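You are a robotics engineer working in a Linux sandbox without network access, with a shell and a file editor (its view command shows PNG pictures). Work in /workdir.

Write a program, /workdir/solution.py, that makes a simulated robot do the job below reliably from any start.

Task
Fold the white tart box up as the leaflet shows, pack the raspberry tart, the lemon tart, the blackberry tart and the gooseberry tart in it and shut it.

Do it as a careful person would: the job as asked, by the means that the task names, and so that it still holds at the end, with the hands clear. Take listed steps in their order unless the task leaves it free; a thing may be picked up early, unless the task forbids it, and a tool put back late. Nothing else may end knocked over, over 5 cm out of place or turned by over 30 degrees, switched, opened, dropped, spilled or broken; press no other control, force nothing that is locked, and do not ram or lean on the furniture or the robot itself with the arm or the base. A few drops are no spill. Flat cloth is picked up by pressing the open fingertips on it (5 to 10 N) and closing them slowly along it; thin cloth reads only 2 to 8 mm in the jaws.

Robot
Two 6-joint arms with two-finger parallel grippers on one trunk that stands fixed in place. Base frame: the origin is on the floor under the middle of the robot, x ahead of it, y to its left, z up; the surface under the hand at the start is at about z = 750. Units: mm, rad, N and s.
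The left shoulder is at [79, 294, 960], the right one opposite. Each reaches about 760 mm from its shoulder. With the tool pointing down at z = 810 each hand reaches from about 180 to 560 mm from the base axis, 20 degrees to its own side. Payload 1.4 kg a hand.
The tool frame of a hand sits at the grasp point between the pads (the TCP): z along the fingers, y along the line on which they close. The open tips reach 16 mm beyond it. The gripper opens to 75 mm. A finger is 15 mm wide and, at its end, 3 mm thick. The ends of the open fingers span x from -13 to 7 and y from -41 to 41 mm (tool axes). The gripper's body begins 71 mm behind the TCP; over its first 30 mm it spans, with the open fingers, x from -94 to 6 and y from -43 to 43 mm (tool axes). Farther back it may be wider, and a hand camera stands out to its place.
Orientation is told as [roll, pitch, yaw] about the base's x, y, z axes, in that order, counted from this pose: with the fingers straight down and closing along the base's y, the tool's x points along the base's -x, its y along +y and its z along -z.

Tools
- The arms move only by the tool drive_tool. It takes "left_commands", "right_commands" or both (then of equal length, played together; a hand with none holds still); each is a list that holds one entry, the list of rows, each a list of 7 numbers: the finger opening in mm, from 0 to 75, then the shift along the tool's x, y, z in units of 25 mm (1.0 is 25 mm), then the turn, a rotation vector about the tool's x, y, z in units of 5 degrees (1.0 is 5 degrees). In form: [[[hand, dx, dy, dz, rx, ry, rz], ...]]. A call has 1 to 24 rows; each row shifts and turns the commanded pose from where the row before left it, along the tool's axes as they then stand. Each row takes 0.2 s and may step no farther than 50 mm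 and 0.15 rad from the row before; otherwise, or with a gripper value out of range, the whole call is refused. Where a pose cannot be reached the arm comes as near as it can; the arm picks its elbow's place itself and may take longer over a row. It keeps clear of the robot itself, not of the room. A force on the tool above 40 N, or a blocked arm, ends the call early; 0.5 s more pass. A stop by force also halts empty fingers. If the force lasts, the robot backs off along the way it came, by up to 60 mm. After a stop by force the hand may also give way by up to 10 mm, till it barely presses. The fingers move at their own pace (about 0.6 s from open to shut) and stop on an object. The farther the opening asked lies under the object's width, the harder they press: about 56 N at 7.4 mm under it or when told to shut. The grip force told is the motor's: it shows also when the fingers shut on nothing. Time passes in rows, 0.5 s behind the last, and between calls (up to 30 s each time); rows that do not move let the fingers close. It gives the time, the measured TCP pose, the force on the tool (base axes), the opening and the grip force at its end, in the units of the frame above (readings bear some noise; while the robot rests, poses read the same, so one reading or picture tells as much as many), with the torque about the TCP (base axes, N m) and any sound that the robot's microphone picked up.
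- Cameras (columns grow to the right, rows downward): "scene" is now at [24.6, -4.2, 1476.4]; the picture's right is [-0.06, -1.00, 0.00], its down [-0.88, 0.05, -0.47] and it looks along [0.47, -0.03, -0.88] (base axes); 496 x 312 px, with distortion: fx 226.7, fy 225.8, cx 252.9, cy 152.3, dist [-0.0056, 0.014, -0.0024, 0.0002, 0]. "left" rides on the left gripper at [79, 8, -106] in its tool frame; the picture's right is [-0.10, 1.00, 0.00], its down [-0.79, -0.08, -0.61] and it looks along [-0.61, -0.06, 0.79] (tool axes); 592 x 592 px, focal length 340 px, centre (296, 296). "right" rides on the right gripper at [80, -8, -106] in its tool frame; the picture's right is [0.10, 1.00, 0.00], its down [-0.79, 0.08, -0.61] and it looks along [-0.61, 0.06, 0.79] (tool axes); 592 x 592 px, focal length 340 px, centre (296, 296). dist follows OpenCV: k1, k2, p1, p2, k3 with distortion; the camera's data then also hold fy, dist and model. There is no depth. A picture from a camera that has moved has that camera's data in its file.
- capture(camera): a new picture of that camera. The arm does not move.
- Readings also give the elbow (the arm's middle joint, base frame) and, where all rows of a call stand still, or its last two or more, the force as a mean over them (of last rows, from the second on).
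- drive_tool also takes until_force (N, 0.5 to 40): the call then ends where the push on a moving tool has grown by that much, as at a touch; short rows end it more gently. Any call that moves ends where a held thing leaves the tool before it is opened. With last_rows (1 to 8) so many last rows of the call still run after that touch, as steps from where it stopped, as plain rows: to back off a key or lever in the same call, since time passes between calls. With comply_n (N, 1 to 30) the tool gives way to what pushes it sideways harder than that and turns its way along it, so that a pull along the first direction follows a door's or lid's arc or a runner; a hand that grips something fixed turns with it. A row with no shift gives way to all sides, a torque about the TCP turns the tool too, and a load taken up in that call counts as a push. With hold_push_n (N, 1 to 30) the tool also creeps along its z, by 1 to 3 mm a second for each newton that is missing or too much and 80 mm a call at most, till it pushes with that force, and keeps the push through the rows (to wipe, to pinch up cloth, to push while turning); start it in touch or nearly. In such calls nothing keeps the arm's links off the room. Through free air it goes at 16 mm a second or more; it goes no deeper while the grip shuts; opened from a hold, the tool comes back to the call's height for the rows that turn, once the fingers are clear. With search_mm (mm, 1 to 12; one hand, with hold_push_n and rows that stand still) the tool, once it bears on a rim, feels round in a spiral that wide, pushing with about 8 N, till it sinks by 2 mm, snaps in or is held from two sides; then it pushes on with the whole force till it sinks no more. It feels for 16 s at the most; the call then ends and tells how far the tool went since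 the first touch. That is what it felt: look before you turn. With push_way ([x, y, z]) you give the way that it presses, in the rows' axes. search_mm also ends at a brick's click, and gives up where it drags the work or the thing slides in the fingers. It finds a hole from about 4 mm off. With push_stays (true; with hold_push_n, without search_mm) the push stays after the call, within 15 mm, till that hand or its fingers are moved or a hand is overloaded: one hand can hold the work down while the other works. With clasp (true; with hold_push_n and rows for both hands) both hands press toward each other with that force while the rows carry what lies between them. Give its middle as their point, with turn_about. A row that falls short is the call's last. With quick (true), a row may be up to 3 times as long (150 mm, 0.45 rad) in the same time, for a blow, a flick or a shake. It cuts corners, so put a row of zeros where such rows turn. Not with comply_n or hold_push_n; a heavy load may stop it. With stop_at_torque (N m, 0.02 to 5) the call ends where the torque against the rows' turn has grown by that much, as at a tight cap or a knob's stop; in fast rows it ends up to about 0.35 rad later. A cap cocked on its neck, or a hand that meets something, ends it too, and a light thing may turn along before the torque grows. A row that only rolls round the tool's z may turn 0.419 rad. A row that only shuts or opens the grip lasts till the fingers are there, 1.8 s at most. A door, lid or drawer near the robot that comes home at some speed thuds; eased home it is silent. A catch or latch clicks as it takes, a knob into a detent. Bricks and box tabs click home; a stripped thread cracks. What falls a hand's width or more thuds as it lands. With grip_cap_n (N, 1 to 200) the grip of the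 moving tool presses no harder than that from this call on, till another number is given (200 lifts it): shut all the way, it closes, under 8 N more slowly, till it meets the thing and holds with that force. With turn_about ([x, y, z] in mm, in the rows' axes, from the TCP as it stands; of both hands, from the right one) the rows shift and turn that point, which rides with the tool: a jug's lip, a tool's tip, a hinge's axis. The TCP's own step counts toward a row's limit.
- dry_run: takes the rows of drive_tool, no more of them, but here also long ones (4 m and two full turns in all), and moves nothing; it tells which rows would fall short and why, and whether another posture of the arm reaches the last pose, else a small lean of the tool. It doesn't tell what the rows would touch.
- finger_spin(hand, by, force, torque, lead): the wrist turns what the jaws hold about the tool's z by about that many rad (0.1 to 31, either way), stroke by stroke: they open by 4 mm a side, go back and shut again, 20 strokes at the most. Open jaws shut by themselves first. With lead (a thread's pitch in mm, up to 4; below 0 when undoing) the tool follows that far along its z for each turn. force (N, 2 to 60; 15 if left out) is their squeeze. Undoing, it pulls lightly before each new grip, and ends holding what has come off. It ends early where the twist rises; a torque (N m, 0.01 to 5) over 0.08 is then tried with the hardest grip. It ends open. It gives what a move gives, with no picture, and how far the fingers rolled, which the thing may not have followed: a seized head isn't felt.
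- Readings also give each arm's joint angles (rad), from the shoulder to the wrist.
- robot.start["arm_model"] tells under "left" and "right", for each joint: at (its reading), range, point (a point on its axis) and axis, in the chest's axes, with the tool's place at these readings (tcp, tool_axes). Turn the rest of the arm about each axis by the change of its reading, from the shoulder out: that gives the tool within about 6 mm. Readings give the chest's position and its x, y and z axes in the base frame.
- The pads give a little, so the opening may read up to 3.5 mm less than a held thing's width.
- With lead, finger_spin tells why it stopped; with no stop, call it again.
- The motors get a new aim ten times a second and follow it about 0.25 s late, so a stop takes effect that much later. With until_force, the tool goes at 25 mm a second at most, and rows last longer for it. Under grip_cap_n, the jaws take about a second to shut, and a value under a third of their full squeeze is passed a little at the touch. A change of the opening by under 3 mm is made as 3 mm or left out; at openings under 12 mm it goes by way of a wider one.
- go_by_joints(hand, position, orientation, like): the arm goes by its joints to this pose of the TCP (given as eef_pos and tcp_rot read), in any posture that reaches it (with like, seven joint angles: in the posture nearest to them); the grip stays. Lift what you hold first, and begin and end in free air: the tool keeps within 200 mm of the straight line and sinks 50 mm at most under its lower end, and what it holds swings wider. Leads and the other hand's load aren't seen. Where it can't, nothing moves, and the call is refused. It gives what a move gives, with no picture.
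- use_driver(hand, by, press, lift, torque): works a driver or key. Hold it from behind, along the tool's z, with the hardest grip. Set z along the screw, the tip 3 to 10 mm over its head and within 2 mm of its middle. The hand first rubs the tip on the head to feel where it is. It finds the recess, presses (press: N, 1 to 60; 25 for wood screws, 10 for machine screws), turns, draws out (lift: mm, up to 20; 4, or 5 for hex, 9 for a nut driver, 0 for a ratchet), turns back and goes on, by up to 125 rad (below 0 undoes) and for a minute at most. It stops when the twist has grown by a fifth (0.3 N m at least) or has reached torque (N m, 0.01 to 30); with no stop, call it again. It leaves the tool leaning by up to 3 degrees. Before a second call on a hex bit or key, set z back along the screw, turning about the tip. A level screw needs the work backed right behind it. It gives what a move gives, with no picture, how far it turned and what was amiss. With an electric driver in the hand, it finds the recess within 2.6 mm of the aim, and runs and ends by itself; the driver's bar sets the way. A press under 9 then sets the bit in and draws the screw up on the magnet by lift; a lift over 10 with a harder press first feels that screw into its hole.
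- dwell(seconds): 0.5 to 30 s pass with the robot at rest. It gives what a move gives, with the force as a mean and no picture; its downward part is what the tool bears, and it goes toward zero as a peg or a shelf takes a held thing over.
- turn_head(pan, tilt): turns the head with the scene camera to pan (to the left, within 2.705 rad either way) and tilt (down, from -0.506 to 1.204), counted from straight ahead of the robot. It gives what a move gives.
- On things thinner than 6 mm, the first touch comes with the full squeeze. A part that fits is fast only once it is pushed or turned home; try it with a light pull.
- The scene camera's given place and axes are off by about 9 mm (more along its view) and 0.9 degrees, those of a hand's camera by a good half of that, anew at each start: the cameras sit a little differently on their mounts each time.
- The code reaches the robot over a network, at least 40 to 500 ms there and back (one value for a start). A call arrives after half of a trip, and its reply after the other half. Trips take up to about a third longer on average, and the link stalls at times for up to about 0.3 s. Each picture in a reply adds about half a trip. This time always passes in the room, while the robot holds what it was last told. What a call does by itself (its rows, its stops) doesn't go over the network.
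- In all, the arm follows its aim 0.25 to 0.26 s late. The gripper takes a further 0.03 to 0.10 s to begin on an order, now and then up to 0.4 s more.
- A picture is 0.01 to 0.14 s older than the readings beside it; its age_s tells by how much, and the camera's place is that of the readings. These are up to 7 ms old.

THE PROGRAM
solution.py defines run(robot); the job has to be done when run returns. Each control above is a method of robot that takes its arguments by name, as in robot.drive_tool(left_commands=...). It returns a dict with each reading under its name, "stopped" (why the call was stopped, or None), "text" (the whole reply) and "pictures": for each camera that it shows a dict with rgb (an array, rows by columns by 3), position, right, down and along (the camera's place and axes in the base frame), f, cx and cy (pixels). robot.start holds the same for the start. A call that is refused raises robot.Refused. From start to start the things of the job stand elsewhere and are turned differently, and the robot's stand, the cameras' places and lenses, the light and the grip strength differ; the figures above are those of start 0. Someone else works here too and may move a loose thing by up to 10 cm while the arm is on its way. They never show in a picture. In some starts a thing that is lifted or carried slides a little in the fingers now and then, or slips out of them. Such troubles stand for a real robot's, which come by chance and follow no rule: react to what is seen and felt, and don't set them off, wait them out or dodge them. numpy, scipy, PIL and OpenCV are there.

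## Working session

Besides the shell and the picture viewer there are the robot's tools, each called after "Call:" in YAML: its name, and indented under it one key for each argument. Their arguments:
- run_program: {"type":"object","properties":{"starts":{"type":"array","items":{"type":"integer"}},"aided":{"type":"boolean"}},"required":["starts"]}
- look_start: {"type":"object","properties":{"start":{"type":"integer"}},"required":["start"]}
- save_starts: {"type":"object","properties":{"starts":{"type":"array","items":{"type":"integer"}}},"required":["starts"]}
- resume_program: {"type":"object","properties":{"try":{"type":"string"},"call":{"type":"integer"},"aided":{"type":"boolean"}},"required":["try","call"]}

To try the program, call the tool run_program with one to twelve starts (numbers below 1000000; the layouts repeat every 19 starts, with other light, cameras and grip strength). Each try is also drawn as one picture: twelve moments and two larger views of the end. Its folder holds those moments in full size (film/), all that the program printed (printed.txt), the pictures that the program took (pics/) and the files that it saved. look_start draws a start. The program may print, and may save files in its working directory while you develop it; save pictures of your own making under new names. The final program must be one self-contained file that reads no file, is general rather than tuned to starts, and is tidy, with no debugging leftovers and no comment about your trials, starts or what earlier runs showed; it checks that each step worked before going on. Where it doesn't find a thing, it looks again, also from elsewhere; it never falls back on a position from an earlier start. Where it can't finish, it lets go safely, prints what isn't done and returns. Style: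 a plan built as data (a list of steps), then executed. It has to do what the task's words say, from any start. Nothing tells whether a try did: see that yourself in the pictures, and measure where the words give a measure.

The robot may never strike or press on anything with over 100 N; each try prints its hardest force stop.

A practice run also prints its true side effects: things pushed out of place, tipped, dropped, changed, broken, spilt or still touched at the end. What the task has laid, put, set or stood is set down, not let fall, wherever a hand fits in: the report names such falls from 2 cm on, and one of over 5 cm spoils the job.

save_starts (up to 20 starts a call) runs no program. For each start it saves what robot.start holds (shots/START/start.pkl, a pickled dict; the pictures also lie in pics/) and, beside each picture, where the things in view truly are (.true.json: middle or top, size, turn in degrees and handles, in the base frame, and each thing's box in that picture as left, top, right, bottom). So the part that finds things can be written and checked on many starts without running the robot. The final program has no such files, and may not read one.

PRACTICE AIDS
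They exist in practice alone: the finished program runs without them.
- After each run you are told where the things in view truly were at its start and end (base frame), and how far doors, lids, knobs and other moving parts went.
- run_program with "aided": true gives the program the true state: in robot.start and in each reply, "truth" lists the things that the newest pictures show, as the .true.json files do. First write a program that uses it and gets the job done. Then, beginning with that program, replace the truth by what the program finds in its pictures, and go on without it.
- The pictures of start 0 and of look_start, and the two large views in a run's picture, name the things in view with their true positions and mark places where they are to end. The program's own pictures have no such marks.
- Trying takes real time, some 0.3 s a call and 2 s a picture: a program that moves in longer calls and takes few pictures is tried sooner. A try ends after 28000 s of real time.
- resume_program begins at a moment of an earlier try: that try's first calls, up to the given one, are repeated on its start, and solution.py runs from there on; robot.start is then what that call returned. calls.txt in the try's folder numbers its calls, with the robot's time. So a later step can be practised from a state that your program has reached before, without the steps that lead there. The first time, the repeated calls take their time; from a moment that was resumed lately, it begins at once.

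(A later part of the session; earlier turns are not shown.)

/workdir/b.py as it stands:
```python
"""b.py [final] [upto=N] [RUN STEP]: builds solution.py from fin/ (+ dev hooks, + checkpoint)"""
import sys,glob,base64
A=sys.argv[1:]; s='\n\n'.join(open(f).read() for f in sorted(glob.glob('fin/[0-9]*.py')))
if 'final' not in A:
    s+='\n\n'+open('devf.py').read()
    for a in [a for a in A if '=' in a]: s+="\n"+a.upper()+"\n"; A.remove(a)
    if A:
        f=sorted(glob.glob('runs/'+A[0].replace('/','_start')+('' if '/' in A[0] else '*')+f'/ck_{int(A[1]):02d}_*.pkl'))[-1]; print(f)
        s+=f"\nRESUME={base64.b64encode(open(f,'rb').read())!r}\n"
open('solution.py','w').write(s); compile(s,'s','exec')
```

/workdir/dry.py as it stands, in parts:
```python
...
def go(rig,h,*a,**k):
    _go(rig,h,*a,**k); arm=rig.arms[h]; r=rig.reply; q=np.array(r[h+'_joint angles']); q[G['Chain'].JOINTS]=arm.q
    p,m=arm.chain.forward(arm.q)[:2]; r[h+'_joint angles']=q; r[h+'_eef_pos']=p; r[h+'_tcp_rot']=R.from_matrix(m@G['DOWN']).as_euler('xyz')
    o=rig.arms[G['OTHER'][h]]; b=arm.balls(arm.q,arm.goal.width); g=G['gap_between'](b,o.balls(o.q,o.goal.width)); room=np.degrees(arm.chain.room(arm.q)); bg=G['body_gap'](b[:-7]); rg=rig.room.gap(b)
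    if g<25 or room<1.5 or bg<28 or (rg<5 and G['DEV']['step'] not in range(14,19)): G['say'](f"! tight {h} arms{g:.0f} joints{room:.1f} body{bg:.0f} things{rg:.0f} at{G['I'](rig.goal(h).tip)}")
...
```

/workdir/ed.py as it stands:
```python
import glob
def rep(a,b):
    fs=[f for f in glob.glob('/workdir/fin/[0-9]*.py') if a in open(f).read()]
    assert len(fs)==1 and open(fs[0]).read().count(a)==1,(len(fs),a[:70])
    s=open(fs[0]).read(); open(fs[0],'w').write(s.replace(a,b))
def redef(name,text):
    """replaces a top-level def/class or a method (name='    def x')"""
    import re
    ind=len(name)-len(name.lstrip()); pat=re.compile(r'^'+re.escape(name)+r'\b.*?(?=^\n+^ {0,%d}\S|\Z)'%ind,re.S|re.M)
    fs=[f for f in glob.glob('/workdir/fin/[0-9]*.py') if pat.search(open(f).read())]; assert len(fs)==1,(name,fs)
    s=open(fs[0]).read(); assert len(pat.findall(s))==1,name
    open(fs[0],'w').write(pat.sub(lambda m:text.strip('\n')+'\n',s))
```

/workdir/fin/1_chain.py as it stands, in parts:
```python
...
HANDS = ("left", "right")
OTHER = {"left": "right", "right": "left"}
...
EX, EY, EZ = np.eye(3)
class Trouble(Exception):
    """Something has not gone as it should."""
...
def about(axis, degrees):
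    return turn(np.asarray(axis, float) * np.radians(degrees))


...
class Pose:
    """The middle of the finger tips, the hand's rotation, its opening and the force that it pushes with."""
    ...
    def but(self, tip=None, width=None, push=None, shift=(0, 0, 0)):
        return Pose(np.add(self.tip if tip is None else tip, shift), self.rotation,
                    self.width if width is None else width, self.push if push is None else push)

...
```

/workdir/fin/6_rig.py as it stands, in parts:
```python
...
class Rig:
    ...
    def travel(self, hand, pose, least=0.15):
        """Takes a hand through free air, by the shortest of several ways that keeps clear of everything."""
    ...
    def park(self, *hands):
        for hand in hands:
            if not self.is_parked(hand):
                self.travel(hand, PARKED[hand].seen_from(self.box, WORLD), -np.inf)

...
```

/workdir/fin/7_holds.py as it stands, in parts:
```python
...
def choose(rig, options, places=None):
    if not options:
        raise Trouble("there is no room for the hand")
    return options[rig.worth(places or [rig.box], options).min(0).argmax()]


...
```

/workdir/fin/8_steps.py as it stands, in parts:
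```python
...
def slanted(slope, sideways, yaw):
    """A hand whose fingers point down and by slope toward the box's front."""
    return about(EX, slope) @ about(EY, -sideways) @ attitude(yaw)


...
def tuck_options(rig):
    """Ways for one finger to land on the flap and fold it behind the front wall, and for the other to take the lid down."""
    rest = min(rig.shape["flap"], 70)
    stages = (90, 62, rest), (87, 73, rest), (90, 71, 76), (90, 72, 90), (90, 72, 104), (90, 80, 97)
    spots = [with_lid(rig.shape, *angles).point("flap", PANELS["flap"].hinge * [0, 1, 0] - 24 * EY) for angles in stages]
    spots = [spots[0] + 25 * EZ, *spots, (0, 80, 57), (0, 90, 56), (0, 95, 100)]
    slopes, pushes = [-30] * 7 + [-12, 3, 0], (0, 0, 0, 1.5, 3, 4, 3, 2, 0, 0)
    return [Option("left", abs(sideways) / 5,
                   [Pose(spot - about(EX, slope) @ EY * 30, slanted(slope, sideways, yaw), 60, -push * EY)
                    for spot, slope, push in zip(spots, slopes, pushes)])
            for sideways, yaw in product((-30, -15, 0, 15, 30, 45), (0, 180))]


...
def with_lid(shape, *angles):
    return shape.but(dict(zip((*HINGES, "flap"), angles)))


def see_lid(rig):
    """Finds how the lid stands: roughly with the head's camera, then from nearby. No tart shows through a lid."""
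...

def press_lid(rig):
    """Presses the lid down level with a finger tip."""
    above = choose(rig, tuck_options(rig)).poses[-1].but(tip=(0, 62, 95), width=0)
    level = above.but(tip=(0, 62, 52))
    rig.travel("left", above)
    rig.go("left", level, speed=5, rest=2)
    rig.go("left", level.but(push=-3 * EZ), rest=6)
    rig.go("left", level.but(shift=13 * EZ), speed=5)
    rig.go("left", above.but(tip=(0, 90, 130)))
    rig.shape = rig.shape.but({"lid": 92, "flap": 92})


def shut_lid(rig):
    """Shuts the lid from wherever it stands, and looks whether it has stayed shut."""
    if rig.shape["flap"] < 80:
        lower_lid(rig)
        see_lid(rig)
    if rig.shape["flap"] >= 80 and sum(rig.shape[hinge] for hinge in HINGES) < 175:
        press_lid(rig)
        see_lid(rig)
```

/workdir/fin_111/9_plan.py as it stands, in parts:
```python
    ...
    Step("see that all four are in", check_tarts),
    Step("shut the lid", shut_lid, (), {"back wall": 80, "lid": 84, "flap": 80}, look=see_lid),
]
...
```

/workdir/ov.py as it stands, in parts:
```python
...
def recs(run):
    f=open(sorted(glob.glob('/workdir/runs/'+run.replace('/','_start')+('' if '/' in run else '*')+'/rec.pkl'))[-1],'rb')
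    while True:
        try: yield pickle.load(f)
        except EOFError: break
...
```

```bash
cd /workdir; python3 - <<'E'
from ed import *
rep('''    spots = [spots[0] + 25 * EZ, *spots, (0, 80, 57), (0, 90, 56), (0, 95, 100)]
    slopes, pushes = [-30] * 7 + [-12, 3, 0], (0, 0, 0, 1.5, 3, 4, 3, 2, 0, 0)
    return [Option("left", abs(sideways) / 5,
                   [Pose(spot - about(EX, slope) @ EY * 30, slanted(slope, sideways, yaw), 60, -push * EY)
                    for spot, slope, push in zip(spots, slopes, pushes)])
''','''    spots = [spots[0] + 25 * EZ, *spots, (0, 80, 57), (0, 95, 57), (0, 98, 100)]
    rows = list(zip(spots, [-30] * 7 + [-12, 3, 0], [60] * 8 + [74] * 2, (0, 0, 0, 1.5, 3, 4, 3, 2, 0, 0)))
    return [Option("left", abs(sideways) / 5,
                   [Pose(spot - about(EX, slope) @ EY * width / 2, slanted(slope, sideways, yaw), width, -push * EY)
                    for spot, slope, width, push in rows])
''')
redef('def press_lid','''
def press_lid(rig):
    """Presses the lid down level with a finger tip."""
    spots = [Pose((0, 58, 51), slanted(slope, sideways, yaw))
             for slope, sideways, yaw in product((0, -20), (0, 20, 40), range(0, 360, 45))]
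    hand, _, (above, level), _ = choose(rig, [Option(hand, 30 * (1 + spot.rotation[2, 2]), [spot.but(shift=60 * EZ), spot])
                                              for spot in spots for hand in HANDS])
    rig.park(OTHER[hand])
    rig.travel(hand, above)
    rig.go(hand, level, speed=5, rest=2)
    rig.go(hand, level.but(push=-4 * EZ), rest=12)
    rig.go(hand, level.but(shift=14 * EZ), speed=5)
    rig.go(hand, above)
    rig.shape = with_lid(rig.shape, 88, 92, 92)
''')
redef('def shut_lid','''
def shut_lid(rig):
    """Shuts the lid from wherever it stands, and looks whether it has stayed shut."""
    for action in (lower_lid, press_lid)[rig.shape["flap"] >= 80:]:
        action(rig)
        see_lid(rig)
        if rig.shape["flap"] < 80:
            raise Trouble("the flap is not inside the front wall")
    if sum(rig.shape[hinge] for hinge in HINGES) < 177 - rig.attempt:
        raise Trouble("the lid does not lie level")
''')
rep('''Step("shut the lid", shut_lid, (), {"back wall": 80, "lid": 84, "flap": 80}, look=see_lid)''','''Step("shut the lid", shut_lid, look=see_lid)''')
E
cat dry.py; for n in 0 1 2 4 5 7 8 10 11 12 13 15 16 17 18; do echo "--- $n $(grep -c . dry/$n.txt)"; grep -E "^!|CRASH|Not done|Error|comfort(-|[0-5] )|worth\[([0-9]+,)*(-|[0-4][],])" dry/$n.txt | cut -c1-150 | uniq | head -12; done
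```

```text
"""dry.py RUN STEP [upto]: plays the plan from a checkpoint on an ideal robot with ideal sight (planner check)"""
import sys,os,glob,pickle,base64,time,numpy as np,types
from scipy.spatial.transform import Rotation as R
run,step=sys.argv[1],int(sys.argv[2]); ck=None if run[0]=='L' else sorted(glob.glob('/workdir/runs/'+run.replace('/','_start')+('' if '/' in run else '*')+f'/ck_{step:02d}_*.pkl'))[-1]
src='\n\n'.join(open(f).read() for f in sorted(glob.glob('/workdir/fin/[0-9]*.py')))+'\n\n'+open('/workdir/devf.py').read()
d=f'/tmp/dry{os.getpid()}'; os.makedirs(d); os.chdir(d); open('s.py','w').write(src)
G={'__name__':'sol'}; exec(compile(src,d+'/s.py','exec'),G); G['RESUME']=ck and base64.b64encode(open(ck,'rb').read()); G['UPTO']=int(sys.argv[3]) if len(sys.argv)>3 else 99
G['checkpoint']=lambda *a:None; G['dump']=lambda o:None; G['tstate']=lambda:''; G['_print']=lambda *a,**k:print(*a,**k) if 'file' in k else None
import re
def bad(l):
    if l.startswith('=='): S['step']=l.split()[1]; return False
    m=re.search(r'comfort(-?\d+) cost(-?\d+)',l); g=re.search(r'gap(-?\d+)',l); w=re.search(r'worth\[(.*)\] space(-?\d+)',l)
    b=l[0]=='!' or l[0]==' ' or (m and (int(m[1])<7 or int(m[2])>11)) or (g and int(g[1])<31) or (w and (min(map(int,w[1].split(',')))<5 or int(w[2])<8))
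    if b: print(S['step'],re.sub(r' [zx]\[.*?\]| hint\(.*?\)','',l.strip())[:110])
    return False
S={}; Rig=G['_Rig']
def call(rig,control,**k):
    S['rig']=rig; r=rig.reply=dict(rig.reply); r['text']=''; r['stopped']=None; G['DEV']['n']+=1; r['t']+=0.8+k.get('seconds',0)
    rig.clicks=2
    for h in G['HANDS']:
        for row in k.get(h+'_commands',[[]])[0]:
            assert np.linalg.norm(row[1:4])*25<=50 and np.linalg.norm(row[4:])*np.radians(5)<=.15,row
            r['t']+=.2; r[h+'_width']=max(row[0],45 if rig.arms[h].cap==2.5 else 2.5 if rig.arms[h].cap>30 else 65); r[h+'_gripper_force']=53
_go=G['_go']
def go(rig,h,*a,**k):
    _go(rig,h,*a,**k); arm=rig.arms[h]; r=rig.reply; q=np.array(r[h+'_joint angles']); q[G['Chain'].JOINTS]=arm.q
    p,m=arm.chain.forward(arm.q)[:2]; r[h+'_joint angles']=q; r[h+'_eef_pos']=p; r[h+'_tcp_rot']=R.from_matrix(m@G['DOWN']).as_euler('xyz')
    o=rig.arms[G['OTHER'][h]]; b=arm.balls(arm.q,arm.goal.width); g=G['gap_between'](b,o.balls(o.q,o.goal.width)); room=np.degrees(arm.chain.room(arm.q)); bg=G['body_gap'](b[:-7]); rg=rig.room.gap(b)
    if g<25 or room<1.5 or bg<28 or (rg<5 and G['DEV']['step'] not in range(14,19)): G['say'](f"! tight {h} arms{g:.0f} joints{room:.1f} body{bg:.0f} things{rg:.0f} at{G['I'](rig.goal(h).tip)}")
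G['_go']=go; Rig.call=call
Rig.sight=lambda *a,**k:None
def survey(rig,*a,**k): rig.park(*G['HANDS'])
Rig.survey=survey
G['find_tarts']=lambda rig,v:None
G['see_lid']=lambda rig:rig.inspect({})
G['spot_tarts']=lambda rig,h,near:{k:rig.box.local(p) for k,p in rig.all_tarts().items()}
G['FIRST']=int(os.environ['F']) if 'F' in os.environ else None
start={}
if not ck:
    import json
    n=run[1:]; start=pickle.load(open(f'/workdir/shots/{n}/start.pkl','rb')); T={t['name']:t for cam in ('right','left','scene') for t in json.load(open(f'/workdir/shots/{n}/pics/000_{cam}.true.json'))['things']}
    def setup(rig):
        b=T['white tart box']; rig.box=G['Frame'](*b['centre'][:2],b['yaw']%360-180); G['dump']=lambda o:None
        for h in G['HANDS']: rig.view(h)
        v=rig.view('scene'); room=rig.room=G['Room'](v,rig.box,rig.shape); sh=T['small baking sheet']; rig.sheet=np.array(sh['centre'],float)
        room.things|=np.abs(G['Frame'](*sh['centre'][:2],sh['yaw']).local(room.GROUND)[...,:2]).max(-1)<88; room.bare&=~room.things; room.sort_things(rig.sheet,[])
        rig.tarts={k:np.array(T[k+' tart']['centre'],float) for k in G['FILLINGS'] if k+' tart' in T}; rig.park(*G['HANDS'])
    G['PLAN0'][:2]=[G['Step']('setup',setup),G['Step']('nothing',lambda r:None)]
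t=time.time(); G['run'](types.SimpleNamespace(start=start)); 
print(''.join(l[:int(os.environ.get('W',150))].rstrip()+'\n' for l in open('log.txt') if not l.startswith(' #') and (not os.environ.get('Q') or bad(l))),'cpu',round(time.time()-t)); os.system(f'rm -r {d}')
--- 0 14
4 !! Not done: turn the four ears in; raise the front wall; lock the inner wall; raise the back wall; start the 
--- 1 7
4 * beside left comfort-6 cost0 at[0,174,4] gap30
15 * best_route left comfort4 cost1 at[-37,-37,12]
17 * best_route left comfort4 cost1 at[-36,34,12]
--- 2 32
14 * best_route left comfort4 cost8 at[36,-38,12]
15 * best_route left comfort4 cost6 at[-33,-36,11]
15 !! Not done: pack the lemon tart; pack the blackberry tart; pack the gooseberry tart; see that all four are in
--- 4 16
0 !! CRASH Traceback (most recent call last):
--- 5 16
0 !! CRASH Traceback (most recent call last):
--- 7 9
14 * best_route right comfort4 cost2 at[36,-38,12]
15 * best_route left comfort4 cost5 at[-34,-36,11]
16 * best_route right comfort4 cost2 at[31,34,12]
17 * best_route left comfort4 cost3 at[-35,33,11]
--- 8 14
14 * best_route left comfort4 cost8 at[36,-38,12]
15 * best_route left comfort4 cost6 at[-32,-37,11]
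16 * best_route left comfort4 cost6 at[35,30,11]
17 * best_route left comfort4 cost2 at[-36,29,12]
--- 10 10
14 * best_route left comfort4 cost2 at[37,-36,12]
15 * best_route left comfort4 cost1 at[-37,-37,12]
16 * best_route left comfort4 cost1 at[35,35,12]
17 * best_route left comfort4 cost1 at[-36,34,12]
--- 11 16
0 !! CRASH Traceback (most recent call last):
--- 12 14
4 !! Not done: turn the four ears in; raise the front wall; lock the inner wall; raise the back wall; start the 
--- 13 19
14 * best_route left comfort4 cost8 at[36,-38,12]
15 * best_route left comfort4 cost5 at[-33,-36,11]
16 * best_route left comfort4 cost7 at[35,30,11]
17 * best_route left comfort4 cost3 at[-35,33,11]
--- 15 25
4 !! Not done: turn the four ears in; raise the front wall; lock the inner wall; raise the back wall; start the 
--- 16 16
0 !! CRASH Traceback (most recent call last):
--- 17 13
14 * best_route left comfort4 cost6 at[36,-37,11]
15 * best_route left comfort4 cost4 at[-33,-36,11]
16 * best_route left comfort4 cost4 at[34,32,11]
17 * best_route left comfort4 cost2 at[-35,31,11]
--- 18 17
4 * beside left comfort-5 cost2 at[-55,174,4] gap46
9 * choose right comfort-10 cost1 far side al20 lean0 f1
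14 * best_route left comfort4 cost8 at[35,-37,11]
16 * best_route right comfort4 cost3 at[35,31,11]
17 * best_route right comfort4 cost1 at[-36,34,12]
```

```bash
cd /workdir; cat dry/0.txt | cut -c1-130; echo; cat dry/2.txt | cut -c1-130 | uniq | head -40; echo; tail -8 dry/4.txt | cut -c1-130; echo; cat dry/15.txt | cut -c1-130 | uniq
```

```text
0 ! travel share left 0.0
0 ! tight left arms373 joints20.0 body98 things-17 at[-342,488,180]
4 ! travel share left 0.0
4 !! turn the four ears in: there is no clear way for the left hand
4 ! travel share left 0.0
4 !! turn the four ears in: there is no clear way for the left hand
4 ! travel share left 0.0
4 !! turn the four ears in: there is no clear way for the left hand
4 ! travel share left 0.0
4 !! turn the four ears in: there is no clear way for the left hand
4 ! travel share left 0.0
4 !! turn the four ears in: there is no clear way for the left hand
4 !! Not done: turn the four ears in; raise the front wall; lock the inner wall; raise the back wall; start the 
 cpu 15

0 ! travel share left 0.06
0 ! tight left arms387 joints20.0 body98 things-17 at[-358,455,180]
4 ! travel share left 0.52
4 ! tight left arms342 joints23.2 body236 things1 at[55,174,44]
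4 ! tight left arms351 joints23.8 body232 things1 at[55,174,20]
4 ! tight left arms357 joints23.7 body231 things1 at[55,174,4]
4 ! tight left arms79 joints22.9 body237 things1 at[55,174,50]
4 ! travel share left 0.0
4 ! tight left arms456 joints20.0 body98 things-17 at[-160,660,180]
6 ! travel share left 0.18
7 ! travel share left 0.0
7 ! tight left arms520 joints20.0 body98 things-17 at[-249,550,180]
14 * best_route left comfort4 cost8 at[36,-38,12]
14 ! travel share left 0.38
15 ! travel share left 0.09
15 * best_route left comfort4 cost6 at[-33,-36,11]
15 ! travel share left 0.05
15 !! pack the lemon tart: there is no clear way for the left hand
15 * best_route left comfort4 cost6 at[-33,-36,11]
15 ! travel share left 0.05
15 !! pack the lemon tart: there is no clear way for the left hand
15 * best_route left comfort4 cost6 at[-33,-36,11]
15 ! travel share left 0.05
15 !! pack the lemon tart: there is no clear way for the left hand
15 * best_route left comfort4 cost6 at[-33,-36,11]
15 ! travel share left 0.05
15 !! pack the lemon tart: there is no clear way for the left hand
15 * best_route left comfort4 cost6 at[-33,-36,11]
15 ! travel share left 0.07
15 !! pack the lemon tart: there is no clear way for the left hand
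15 !! Not done: pack the lemon tart; pack the blackberry tart; pack the gooseberry tart; see that all four are in
 cpu 54

0 return _carry_out(rig, step)
0 File "/tmp/dry18071/s.py", line 2373, in carry_out
0 step.action(rig, *step.arguments)
0 ~~~~~~~~~~~^^^^^^^^^^^^^^^^^^^^^^
0 File "/workdir/dry.py", line 45, in setup
0 v=rig.view('scene'); room=rig.room=G['Room'](v,rig.box,rig.shape); sh=T['small baking sheet']; rig.sheet=np.ar
0 ~^^^^^^^^^^^^^^^^^^^^^^
 cpu 0

0 ! travel share left 0.0
0 ! tight left arms503 joints20.0 body98 things-6 at[-167,701,180]
0 ! travel share right 0.0
0 ! tight right arms504 joints20.0 body98 things-7 at[-223,-97,180]
2 ! travel share right 0.18
2 * best_place [446,-288,4]->[446,-288,4] worth[19] space2
2 ! tight right arms487 joints24.0 body155 things-12 at[62,20,16]
3 ! tight right arms595 joints17.0 body376 things-1 at[88,0,28]
3 ! tight right arms599 joints9.7 body379 things5 at[91,-19,80]
3 * best_place [505,-250,-26]->[465,-215,-60] worth[19] space0
3 ! tight right arms556 joints26.6 body249 things-7 at[-62,45,16]
4 ! travel share right 0.04
4 ! tight right arms504 joints20.0 body98 things-7 at[-191,-74,180]
4 ! travel share left 0.0
4 !! turn the four ears in: there is no clear way for the left hand
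4 ! travel share left 0.0
4 !! turn the four ears in: there is no clear way for the left hand
4 ! travel share left 0.0
4 !! turn the four ears in: there is no clear way for the left hand
4 ! travel share left 0.0
4 !! turn the four ears in: there is no clear way for the left hand
4 ! travel share left 0.0
4 !! turn the four ears in: there is no clear way for the left hand
4 !! Not done: turn the four ears in; raise the front wall; lock the inner wall; raise the back wall; start the 
 cpu 16
```

```bash
cd /workdir; ls runs/*/ck_02_* runs/*/ck_01_* 2>/dev/null | sed 's#runs/##; s#/ck_# #' | awk '{print $1}' | sort -u | tr '\n' ' '; echo; ls runs/*/rec.pkl | sed 's#runs/##; s#/rec.pkl##' | tr '\n' ' '; du -sh runs; df -h /workdir | tail -1
```

```text
083_start14 084_start14 084_start15 084_start8 085_start14 086_start14 087_start14 095_start0 095_start14 095_start3 095_start9 111_start0 111_start1 111_start2 111_start5 
014_start0 015_start0 016_start0 017_start0 018_start0 019_start0 020_start0 021_start0 023_start14 024_start0 025_start14 026_start14 027_start14 028_start14 029_start14 031_start14 032_start14 033_start14 034_start14 035_start14 036_start14 037_start14 038_start14 039_start14 040_start14 041_start14 042_start14 043_start14 044_start14 045_start14 046_start14 047_start14 048_start14 049_start14 050_start14 051_start14 052_start14 053_start14 055_start14 056_start14 057_start14 058_start14 059_start14 060_start14 061_start14 062_start14 063_start14 064_start14 065_start14 066_start14 067_start14 068_start14 069_start14 070_start14 071_start14 072_start14 073_start14 074_start14 075_start14 076_start14 077_start14 078_start14 079_start14 080_start14 081_start14 082_start14 084_start14 084_start15 084_start8 085_start14 086_start14 087_start14 089_start14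 090_start14 091_start14 092_start14 093_start14 094_start14 095_start0 095_start14 095_start3 095_start9 096_start0 097_start0 098_start0 099_start0 100_start0 101_start0 102_start14 103_start3 104_start14 105_start9 106_start9 107_start9 108_start9 110_start9 111_start0 111_start1 111_start2 111_start5 2.3G	runs
/dev/vda        252G  3.8G   78G   5% /
```

```bash
cd /workdir; python3 b.py upto=2
```

```text
(no output)
```

Call:
run_program:
  starts: [4,6,7,8,10,11,12,13,15,16,17,18]
  aided: true

```text
start 4: the program ran to its end; ended at 64 s after 35 calls; force stops 0; side effects: none; picture: runs/113_start4/film.png
truly, at the start (base frame, mm): white tart box middle [391.0, -58.0, 751.0], turned -170.0 degrees; raspberry tart middle [521.0, 241.0, 763.0], turned 82.0 degrees; white tart box inside top [391.0, -60.0, 753.0], turned -170.0 degrees; lemon tart middle [533.0, 326.0, 763.0], turned 82.0 degrees; blackberry tart middle [436.0, 253.0, 763.0], turned 82.0 degrees; gooseberry tart middle [447.0, 338.0, 763.0], turned 82.0 degrees; white tart box right side middle [282.0, -77.0, 751.0], turned to 0.0 degrees (shut 90.0, open 0.0); white tart box right front ear middle [261.0, 38.0, 751.0], turned to -0.0 degrees (shut 90.0, open 0.0); white tart box right back ear middle [302.0, -191.0, 751.0], turned to 0.0 degrees (shut 90.0, open 0.0); white tart box front wall middle [371.0, 57.0, 751.0], turned to -0.0 degrees (shut 90.0, open 0.0); white tart box wall top middle [366.0, 84.0, 751.0], turned to -0.0 degrees (shut 90.0, open 0.0); white tart box back wall middle [411.0, -172.0, 751.0], turned to -0.0 degrees (shut 90.0, open 0.0); white tart box inner wall middle [361.0, 111.0, 751.0], turned to 0.0 degrees (shut 90.0, open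 0.0); white tart box left side middle [500.0, -38.0, 751.0], turned to 0.0 degrees (shut 90.0, open 0.0); white tart box right lid wing middle [332.0, -303.0, 751.0], turned to 0.0 degrees (shut 90.0, open 0.0); white tart box left front ear middle [480.0, 77.0, 751.0], turned to -0.0 degrees (shut 90.0, open 0.0)
truly, at the end (base frame, mm): white tart box middle [391.0, -58.0, 751.0], turned -170.0 degrees; raspberry tart middle [521.0, 241.0, 763.0], turned 82.0 degrees; white tart box inside top [391.0, -60.0, 753.0], turned -170.0 degrees; lemon tart middle [533.0, 326.0, 763.0], turned 82.0 degrees; blackberry tart middle [436.0, 253.0, 763.0], turned 82.0 degrees; gooseberry tart middle [447.0, 338.0, 763.0], turned 82.0 degrees; white tart box right lid wing middle [332.0, -303.0, 751.0], turned to 0.0 degrees (shut 90.0, open 0.0); white tart box lid flap middle [450.0, -387.0, 751.0], turned to 0.0 degrees (shut 90.0, open 0.0); white tart box right back ear middle [302.0, -191.0, 751.0], turned to 0.0 degrees (shut 90.0, open 0.0); white tart box lid middle [431.0, -282.0, 751.0], turned to 0.0 degrees (shut 90.0, open 0.0); small baking sheet middle [484.0, 290.0, 755.0], turned 82.0 degrees; white tart box back wall middle [411.0, -172.0, 751.0], turned to -0.0 degrees (shut 90.0, open 0.0); white tart box inner wall middle [361.0, 111.0, 751.0], turned to 0.0 degrees (shut 90.0, open 0.0); white tart box left lid wing middle [531.0, -267.0, 751.0], turned to 0.0 degrees (shut 90.0, open 0.0); white tart box right side middle [282.0, -77.0, 751.0], turned to 0.0 degrees (shut 90.0, open 0.0); white tart box wall top middle [366.0, 84.0, 751.0], turned to -0.0 degrees (shut 90.0, open 0.0)
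truly, parts that move: white tart box right side turns from 90 (shut) to 0 (open) degrees: 0 at the start, 0 to 0 on the way, 0 at the end; white tart box right front ear turns from 90 (shut) to 0 (open) degrees: -0 at the start, -0 to -0 on the way, -0 at the end; white tart box right back ear turns from 90 (shut) to 0 (open) degrees: 0 at the start, 0 to 0 on the way, 0 at the end; white tart box front wall turns from 90 (shut) to 0 (open) degrees: -0 at the start, -0 to -0 on the way, -0 at the end; white tart box wall top turns from 90 (shut) to 0 (open) degrees: -0 at the start, -0 to -0 on the way, -0 at the end; white tart box back wall turns from 90 (shut) to 0 (open) degrees: -0 at the start, -0 to -0 on the way, -0 at the end; white tart box inner wall turns from 90 (shut) to 0 (open) degrees: 0 at the start, 0 to 0 on the way, 0 at the end; white tart box left side turns from 90 (shut) to 0 (open) degrees: 0 at the start, 0 to 0 on the way, 0 at the end
The box is folded, packed and shut.

start 6: the program ran to its end; ended at 56 s after 34 calls; force stops 0; side effects: none; picture: runs/113_start6/film.png
truly, at the start (base frame, mm): white tart box middle [445.0, -288.0, 751.0], turned 155.0 degrees; raspberry tart middle [396.0, 62.0, 763.0], turned -78.0 degrees; white tart box inside top [444.0, -290.0, 753.0], turned 155.0 degrees; lemon tart middle [414.0, -23.0, 763.0], turned -78.0 degrees; blackberry tart middle [480.0, 79.0, 763.0], turned -78.0 degrees; gooseberry tart middle [498.0, -5.0, 763.0], turned -78.0 degrees; white tart box right side middle [344.0, -241.0, 751.0], turned to 0.0 degrees (shut 90.0, open 0.0); white tart box right back ear middle [295.0, -346.0, 751.0], turned to 0.0 degrees (shut 90.0, open 0.0);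 white tart box back wall middle [396.0, -394.0, 751.0], turned to -0.0 degrees (shut 90.0, open 0.0); white tart box right front ear middle [394.0, -135.0, 751.0], turned to -0.0 degrees (shut 90.0, open 0.0); white tart box front wall middle [494.0, -183.0, 751.0], turned to -0.0 degrees (shut 90.0, open 0.0); white tart box right lid wing middle [256.0, -454.0, 751.0], turned to 0.0 degrees (shut 90.0, open 0.0); white tart box left side middle [546.0, -335.0, 751.0], turned to 0.0 degrees (shut 90.0, open 0.0); white tart box lid middle [349.0, -494.0, 751.0], turned to 0.0 degrees (shut 90.0, open 0.0); white tart box wall top middle [506.0, -157.0, 751.0], turned to -0.0 degrees (shut 90.0, open 0.0); white tart box left back ear middle [497.0, -440.0, 751.0], turned to 0.0 degrees (shut 90.0, open 0.0)
truly, at the end (base frame, mm): white tart box middle [445.0, -288.0, 751.0], turned 155.0 degrees; raspberry tart middle [396.0, 62.0, 763.0], turned -78.0 degrees; white tart box inside top [444.0, -290.0, 753.0], turned 155.0 degrees; lemon tart middle [414.0, -23.0, 763.0], turned -78.0 degrees; blackberry tart middle [480.0, 79.0, 763.0], turned -78.0 degrees; gooseberry tart middle [498.0, -5.0, 763.0], turned -78.0 degrees; white tart box right lid wing middle [256.0, -454.0, 751.0], turned to 0.0 degrees (shut 90.0, open 0.0); white tart box right back ear middle [295.0, -346.0, 751.0], turned to 0.0 degrees (shut 90.0, open 0.0); white tart box lid middle [349.0, -494.0, 751.0], turned to 0.0 degrees (shut 90.0, open 0.0); white tart box back wall middle [396.0, -394.0, 751.0], turned to -0.0 degrees (shut 90.0, open 0.0); white tart box right side middle [344.0, -241.0, 751.0], turned to 0.0 degrees (shut 90.0, open 0.0); white tart box lid flap middle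 [304.0, -591.0, 751.0], turned to 0.0 degrees (shut 90.0, open 0.0); white tart box left lid wing middle [439.0, -540.0, 751.0], turned to 0.0 degrees (shut 90.0, open 0.0); white tart box left back ear middle [497.0, -440.0, 751.0], turned to 0.0 degrees (shut 90.0, open 0.0); white tart box right front ear middle [394.0, -135.0, 751.0], turned to -0.0 degrees (shut 90.0, open 0.0); white tart box left side middle [546.0, -335.0, 751.0], turned to 0.0 degrees (shut 90.0, open 0.0)
truly, parts that move: white tart box right side turns from 90 (shut) to 0 (open) degrees: 0 at the start, 0 to 0 on the way, 0 at the end; white tart box right back ear turns from 90 (shut) to 0 (open) degrees: 0 at the start, 0 to 0 on the way, 0 at the end; white tart box back wall turns from 90 (shut) to 0 (open) degrees: -0 at the start, -0 to -0 on the way, -0 at the end; white tart box right front ear turns from 90 (shut) to 0 (open) degrees: -0 at the start, -0 to -0 on the way, -0 at the end; white tart box front wall turns from 90 (shut) to 0 (open) degrees: -0 at the start, -0 to -0 on the way, -0 at the end; white tart box right lid wing turns from 90 (shut) to 0 (open) degrees: 0 at the start, 0 to 0 on the way, 0 at the end; white tart box left side turns from 90 (shut) to 0 (open) degrees: 0 at the start, 0 to 0 on the way, 0 at the end; white tart box lid turns from 90 (shut) to 0 (open) degrees: 0 at the start, 0 to 0 on the way, 0 at the end
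The box is folded, packed and shut.

start 7: the program ran to its end; ended at 69 s after 35 calls; force stops 0; side effects: none; picture: runs/113_start7/film.png
truly, at the start (base frame, mm): white tart box middle [378.0, -173.0, 751.0], turned -153.0 degrees; raspberry tart middle [341.0, 102.0, 763.0], turned 66.0 degrees; white tart box inside top [379.0, -175.0, 753.0], turned -153.0 degrees; lemon tart middle [376.0, 181.0, 763.0], turned 66.0 degrees; blackberry tart middle [262.0, 137.0, 763.0], turned 66.0 degrees; gooseberry tart middle [297.0, 216.0, 763.0], turned 66.0 degrees; small baking sheet middle [319.0, 159.0, 755.0], turned 66.0 degrees; white tart box wall top middle [313.0, -45.0, 751.0], turned to -0.0 degrees (shut 90.0, open 0.0); white tart box inner wall middle [300.0, -20.0, 751.0], turned to 0.0 degrees (shut 90.0, open 0.0); white tart box front wall middle [325.0, -69.0, 751.0], turned to -0.0 degrees (shut 90.0, open 0.0); white tart box right front ear middle [226.0, -119.0, 751.0], turned to -0.0 degrees (shut 90.0, open 0.0); white tart box right side middle [279.0, -223.0, 751.0], turned to 0.0 degrees (shut 90.0, open 0.0); white tart box left front ear middle [424.0, -18.0, 751.0], turned to -0.0 degrees (shut 90.0, open 0.0); white tart box left side middle [477.0, -123.0, 751.0], turned to 0.0 degrees (shut 90.0, open 0.0); white tart box back wall middle [431.0, -277.0, 751.0], turned to -0.0 degrees (shut 90.0, open 0.0); white tart box right back ear middle [332.0, -327.0, 751.0], turned to 0.0 degrees (shut 90.0, open 0.0)
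truly, at the end (base frame, mm): white tart box middle [378.0, -173.0, 751.0], turned -153.0 degrees; raspberry tart middle [341.0, 102.0, 763.0], turned 66.0 degrees; white tart box inside top [379.0, -175.0, 753.0], turned -153.0 degrees; lemon tart middle [376.0, 181.0, 763.0], turned 66.0 degrees; blackberry tart middle [262.0, 137.0, 763.0], turned 66.0 degrees; gooseberry tart middle [297.0, 216.0, 763.0], turned 66.0 degrees; white tart box right back ear middle [332.0, -327.0, 751.0], turned to 0.0 degrees (shut 90.0, open 0.0); white tart box right lid wing middle [393.0, -424.0, 751.0], turned to 0.0 degrees (shut 90.0, open 0.0); white tart box right side middle [279.0, -223.0, 751.0], turned to 0.0 degrees (shut 90.0, open 0.0); white tart box back wall middle [431.0, -277.0, 751.0], turned to -0.0 degrees (shut 90.0, open 0.0); white tart box lid middle [481.0, -376.0, 751.0], turned to 0.0 degrees (shut 90.0, open 0.0); small baking sheet middle [319.0, 159.0, 755.0], turned 66.0 degrees; white tart box right front ear middle [226.0, -119.0, 751.0], turned to -0.0 degrees (shut 90.0, open 0.0); white tart box lid flap middle [530.0, -470.0, 751.0], turned to 0.0 degrees (shut 90.0, open 0.0); white tart box left back ear middle [530.0, -226.0, 751.0], turned to 0.0 degrees (shut 90.0, open 0.0); white tart box front wall middle [325.0, -69.0, 751.0], turned to -0.0 degrees (shut 90.0, open 0.0)
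truly, parts that move: white tart box wall top turns from 90 (shut) to 0 (open) degrees: -0 at the start, -0 to -0 on the way, -0 at the end; white tart box inner wall turns from 90 (shut) to 0 (open) degrees: 0 at the start, 0 to 0 on the way, 0 at the end; white tart box front wall turns from 90 (shut) to 0 (open) degrees: -0 at the start, -0 to -0 on the way, -0 at the end; white tart box right front ear turns from 90 (shut) to 0 (open) degrees: -0 at the start, -0 to -0 on the way, -0 at the end; white tart box right side turns from 90 (shut) to 0 (open) degrees: 0 at the start, 0 to 0 on the way, 0 at the end; white tart box left front ear turns from 90 (shut) to 0 (open) degrees: -0 at the start, -0 to -0 on the way, -0 at the end; white tart box left side turns from 90 (shut) to 0 (open) degrees: 0 at the start, 0 to 0 on the way, 0 at the end; white tart box back wall turns from 90 (shut) to 0 (open) degrees: -0 at the start, -0 to -0 on the way, -0 at the end
The box is folded, packed and shut.

start 8: the program ran to its end; ended at 70 s after 33 calls; force stops 0; side effects: none; picture: runs/113_start8/film.png
truly, at the start (base frame, mm): white tart box middle [319.0, -92.0, 751.0], turned -150.0 degrees; raspberry tart middle [418.0, 313.0, 763.0], turned -164.0 degrees; white tart box inside top [320.0, -94.0, 753.0], turned -150.0 degrees; lemon tart middle [335.0, 289.0, 763.0], turned -164.0 degrees; blackberry tart middle [442.0, 230.0, 763.0], turned -164.0 degrees; gooseberry tart middle [359.0, 206.0, 763.0], turned -164.0 degrees; small baking sheet middle [388.0, 260.0, 755.0], turned -164.0 degrees; white tart box front wall middle [261.0, 8.0, 751.0], turned to -0.0 degrees (shut 90.0, open 0.0); white tart box wall top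 middle [247.0, 33.0, 751.0], turned to -0.0 degrees (shut 90.0, open 0.0); white tart box right side middle [223.0, -148.0, 751.0], turned to 0.0 degrees (shut 90.0, open 0.0); white tart box right front ear middle [164.0, -46.0, 751.0], turned to -0.0 degrees (shut 90.0, open 0.0); white tart box inner wall middle [234.0, 56.0, 751.0], turned to 0.0 degrees (shut 90.0, open 0.0); white tart box left side middle [416.0, -37.0, 751.0], turned to 0.0 degrees (shut 90.0, open 0.0); white tart box left front ear middle [357.0, 65.0, 751.0], turned to -0.0 degrees (shut 90.0, open 0.0); white tart box back wall middle [377.0, -193.0, 751.0], turned to -0.0 degrees (shut 90.0, open 0.0); white tart box right back ear middle [281.0, -248.0, 751.0], turned to 0.0 degrees (shut 90.0, open 0.0)
truly, at the end (base frame, mm): white tart box middle [319.0, -92.0, 751.0], turned -150.0 degrees; raspberry tart middle [418.0, 313.0, 763.0], turned -164.0 degrees; white tart box inside top [320.0, -94.0, 753.0], turned -150.0 degrees; lemon tart middle [335.0, 289.0, 763.0], turned -164.0 degrees; blackberry tart middle [442.0, 230.0, 763.0], turned -164.0 degrees; gooseberry tart middle [359.0, 206.0, 763.0], turned -164.0 degrees; white tart box right lid wing middle [347.0, -343.0, 751.0], turned to 0.0 degrees (shut 90.0, open 0.0); white tart box right back ear middle [281.0, -248.0, 751.0], turned to 0.0 degrees (shut 90.0, open 0.0); small baking sheet middle [388.0, 260.0, 755.0], turned -164.0 degrees; white tart box lid middle [433.0, -289.0, 751.0], turned to 0.0 degrees (shut 90.0, open 0.0); white tart box right side middle [223.0, -148.0, 751.0], turned to 0.0 degrees (shut 90.0, open 0.0); white tart box back wall middle [377.0, -193.0, 751.0], turned to -0.0 degrees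 (shut 90.0, open 0.0); white tart box lid flap middle [486.0, -382.0, 751.0], turned to 0.0 degrees (shut 90.0, open 0.0); white tart box left lid wing middle [522.0, -242.0, 751.0], turned to 0.0 degrees (shut 90.0, open 0.0); white tart box inner wall middle [234.0, 56.0, 751.0], turned to 0.0 degrees (shut 90.0, open 0.0); white tart box left front ear middle [357.0, 65.0, 751.0], turned to -0.0 degrees (shut 90.0, open 0.0)
truly, parts that move: white tart box front wall turns from 90 (shut) to 0 (open) degrees: -0 at the start, -0 to -0 on the way, -0 at the end; white tart box wall top turns from 90 (shut) to 0 (open) degrees: -0 at the start, -0 to -0 on the way, -0 at the end; white tart box right side turns from 90 (shut) to 0 (open) degrees: 0 at the start, 0 to 0 on the way, 0 at the end; white tart box right front ear turns from 90 (shut) to 0 (open) degrees: -0 at the start, -0 to -0 on the way, -0 at the end; white tart box inner wall turns from 90 (shut) to 0 (open) degrees: 0 at the start, 0 to 0 on the way, 0 at the end; white tart box left side turns from 90 (shut) to 0 (open) degrees: 0 at the start, 0 to 0 on the way, 0 at the end; white tart box left front ear turns from 90 (shut) to 0 (open) degrees: -0 at the start, -0 to -0 on the way, -0 at the end; white tart box back wall turns from 90 (shut) to 0 (open) degrees: -0 at the start, -0 to -0 on the way, -0 at the end
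The box is folded, packed and shut.

start 10: the program ran to its end; ended at 68 s after 34 calls; force stops 0; side effects: none; picture: runs/113_start10/film.png
truly, at the start (base frame, mm): white tart box middle [380.0, -71.0, 751.0], turned 178.0 degrees; raspberry tart middle [383.0, 230.0, 763.0], turned -15.0 degrees; white tart box inside top [380.0, -73.0, 753.0], turned 178.0 degrees; lemon tart middle [466.0, 207.0, 763.0], turned -15.0 degrees; blackberry tart middle [405.0, 313.0, 763.0], turned -15.0 degrees; gooseberry tart middle [488.0, 291.0, 763.0], turned -15.0 degrees; white tart box right side middle [269.0, -67.0, 751.0], turned to 0.0 degrees (shut 90.0, open 0.0); white tart box right front ear middle [273.0, 50.0, 751.0], turned to -0.0 degrees (shut 90.0, open 0.0); small baking sheet middle [435.0, 260.0, 755.0], turned -15.0 degrees; white tart box right back ear middle [264.0, -183.0, 751.0], turned to 0.0 degrees (shut 90.0, open 0.0); white tart box front wall middle [384.0, 45.0, 751.0], turned to -0.0 degrees (shut 90.0, open 0.0); white tart box inner wall middle [386.0, 100.0, 751.0], turned to 0.0 degrees (shut 90.0, open 0.0); white tart box wall top middle [385.0, 73.0, 751.0], turned to -0.0 degrees (shut 90.0, open 0.0); white tart box back wall middle [375.0, -187.0, 751.0], turned to -0.0 degrees (shut 90.0, open 0.0); white tart box left side middle [491.0, -76.0, 751.0], turned to 0.0 degrees (shut 90.0, open 0.0); white tart box left front ear middle [495.0, 42.0, 751.0], turned to -0.0 degrees (shut 90.0, open 0.0)
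truly, at the end (base frame, mm): white tart box middle [380.0, -71.0, 751.0], turned 178.0 degrees; raspberry tart middle [383.0, 230.0, 763.0], turned -15.0 degrees; white tart box inside top [380.0, -73.0, 753.0], turned 178.0 degrees; lemon tart middle [466.0, 207.0, 763.0], turned -15.0 degrees; blackberry tart middle [405.0, 313.0, 763.0], turned -15.0 degrees; gooseberry tart middle [488.0, 291.0, 763.0], turned -15.0 degrees; white tart box right lid wing middle [270.0, -298.0, 751.0], turned to 0.0 degrees (shut 90.0, open 0.0); white tart box lid flap middle [367.0, -405.0, 751.0], turned to 0.0 degrees (shut 90.0, open 0.0); white tart box lid middle [371.0, -298.0, 751.0], turned to 0.0 degrees (shut 90.0, open 0.0); white tart box right back ear middle [264.0, -183.0, 751.0], turned to 0.0 degrees (shut 90.0, open 0.0); small baking sheet middle [435.0, 260.0, 755.0], turned -15.0 degrees; white tart box left lid wing middle [472.0, -306.0, 751.0], turned to 0.0 degrees (shut 90.0, open 0.0); white tart box back wall middle [375.0, -187.0, 751.0], turned to -0.0 degrees (shut 90.0, open 0.0); white tart box left back ear middle [486.0, -191.0, 751.0], turned to 0.0 degrees (shut 90.0, open 0.0); white tart box inner wall middle [386.0, 100.0, 751.0], turned to 0.0 degrees (shut 90.0, open 0.0); white tart box right side middle [269.0, -67.0, 751.0], turned to 0.0 degrees (shut 90.0, open 0.0)
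truly, parts that move: white tart box right side turns from 90 (shut) to 0 (open) degrees: 0 at the start, 0 to 0 on the way, 0 at the end; white tart box right front ear turns from 90 (shut) to 0 (open) degrees: -0 at the start, -0 to -0 on the way, -0 at the end; white tart box right back ear turns from 90 (shut) to 0 (open) degrees: 0 at the start, 0 to 0 on the way, 0 at the end; white tart box front wall turns from 90 (shut) to 0 (open) degrees: -0 at the start, -0 to -0 on the way, -0 at the end; white tart box inner wall turns from 90 (shut) to 0 (open) degrees: 0 at the start, 0 to 0 on the way, 0 at the end; white tart box wall top turns from 90 (shut) to 0 (open) degrees: -0 at the start, -0 to -0 on the way, -0 at the end; white tart box back wall turns from 90 (shut) to 0 (open) degrees: -0 at the start, -0 to -0 on the way, -0 at the end; white tart box left side turns from 90 (shut) to 0 (open) degrees: 0 at the start, 0 to 0 on the way, 0 at the end
The box is folded, packed and shut.

start 11: the program ran to its end; ended at 64 s after 35 calls; force stops 0; side effects: none; picture: runs/113_start11/film.png
truly, at the start (base frame, mm): white tart box middle [360.0, -307.0, 751.0], turned 162.0 degrees; raspberry tart middle [509.0, 110.0, 763.0], turned -177.0 degrees; white tart box inside top [360.0, -309.0, 753.0], turned 162.0 degrees; lemon tart middle [423.0, 105.0, 763.0], turned -177.0 degrees; blackberry tart middle [513.0, 24.0, 763.0], turned -177.0 degrees; gooseberry tart middle [427.0, 19.0, 763.0], turned -177.0 degrees; white tart box front wall middle [396.0, -196.0, 751.0], turned to -0.0 degrees (shut 90.0, open 0.0); white tart box wall top middle [404.0, -170.0, 751.0], turned to -0.0 degrees (shut 90.0, open 0.0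); white tart box right front ear middle [291.0, -161.0, 751.0], turned to -0.0 degrees (shut 90.0, open 0.0); white tart box inner wall middle [413.0, -144.0, 751.0], turned to 0.0 degrees (shut 90.0, open 0.0); white tart box right side middle [255.0, -273.0, 751.0], turned to 0.0 degrees (shut 90.0, open 0.0); white tart box left front ear middle [502.0, -229.0, 751.0], turned to -0.0 degrees (shut 90.0, open 0.0); white tart box left side middle [466.0, -341.0, 751.0], turned to 0.0 degrees (shut 90.0, open 0.0); white tart box back wall middle [325.0, -418.0, 751.0], turned to -0.0 degrees (shut 90.0, open 0.0); white tart box right back ear middle [220.0, -383.0, 751.0], turned to 0.0 degrees (shut 90.0, open 0.0); white tart box left back ear middle [431.0, -451.0, 751.0], turned to 0.0 degrees (shut 90.0, open 0.0)
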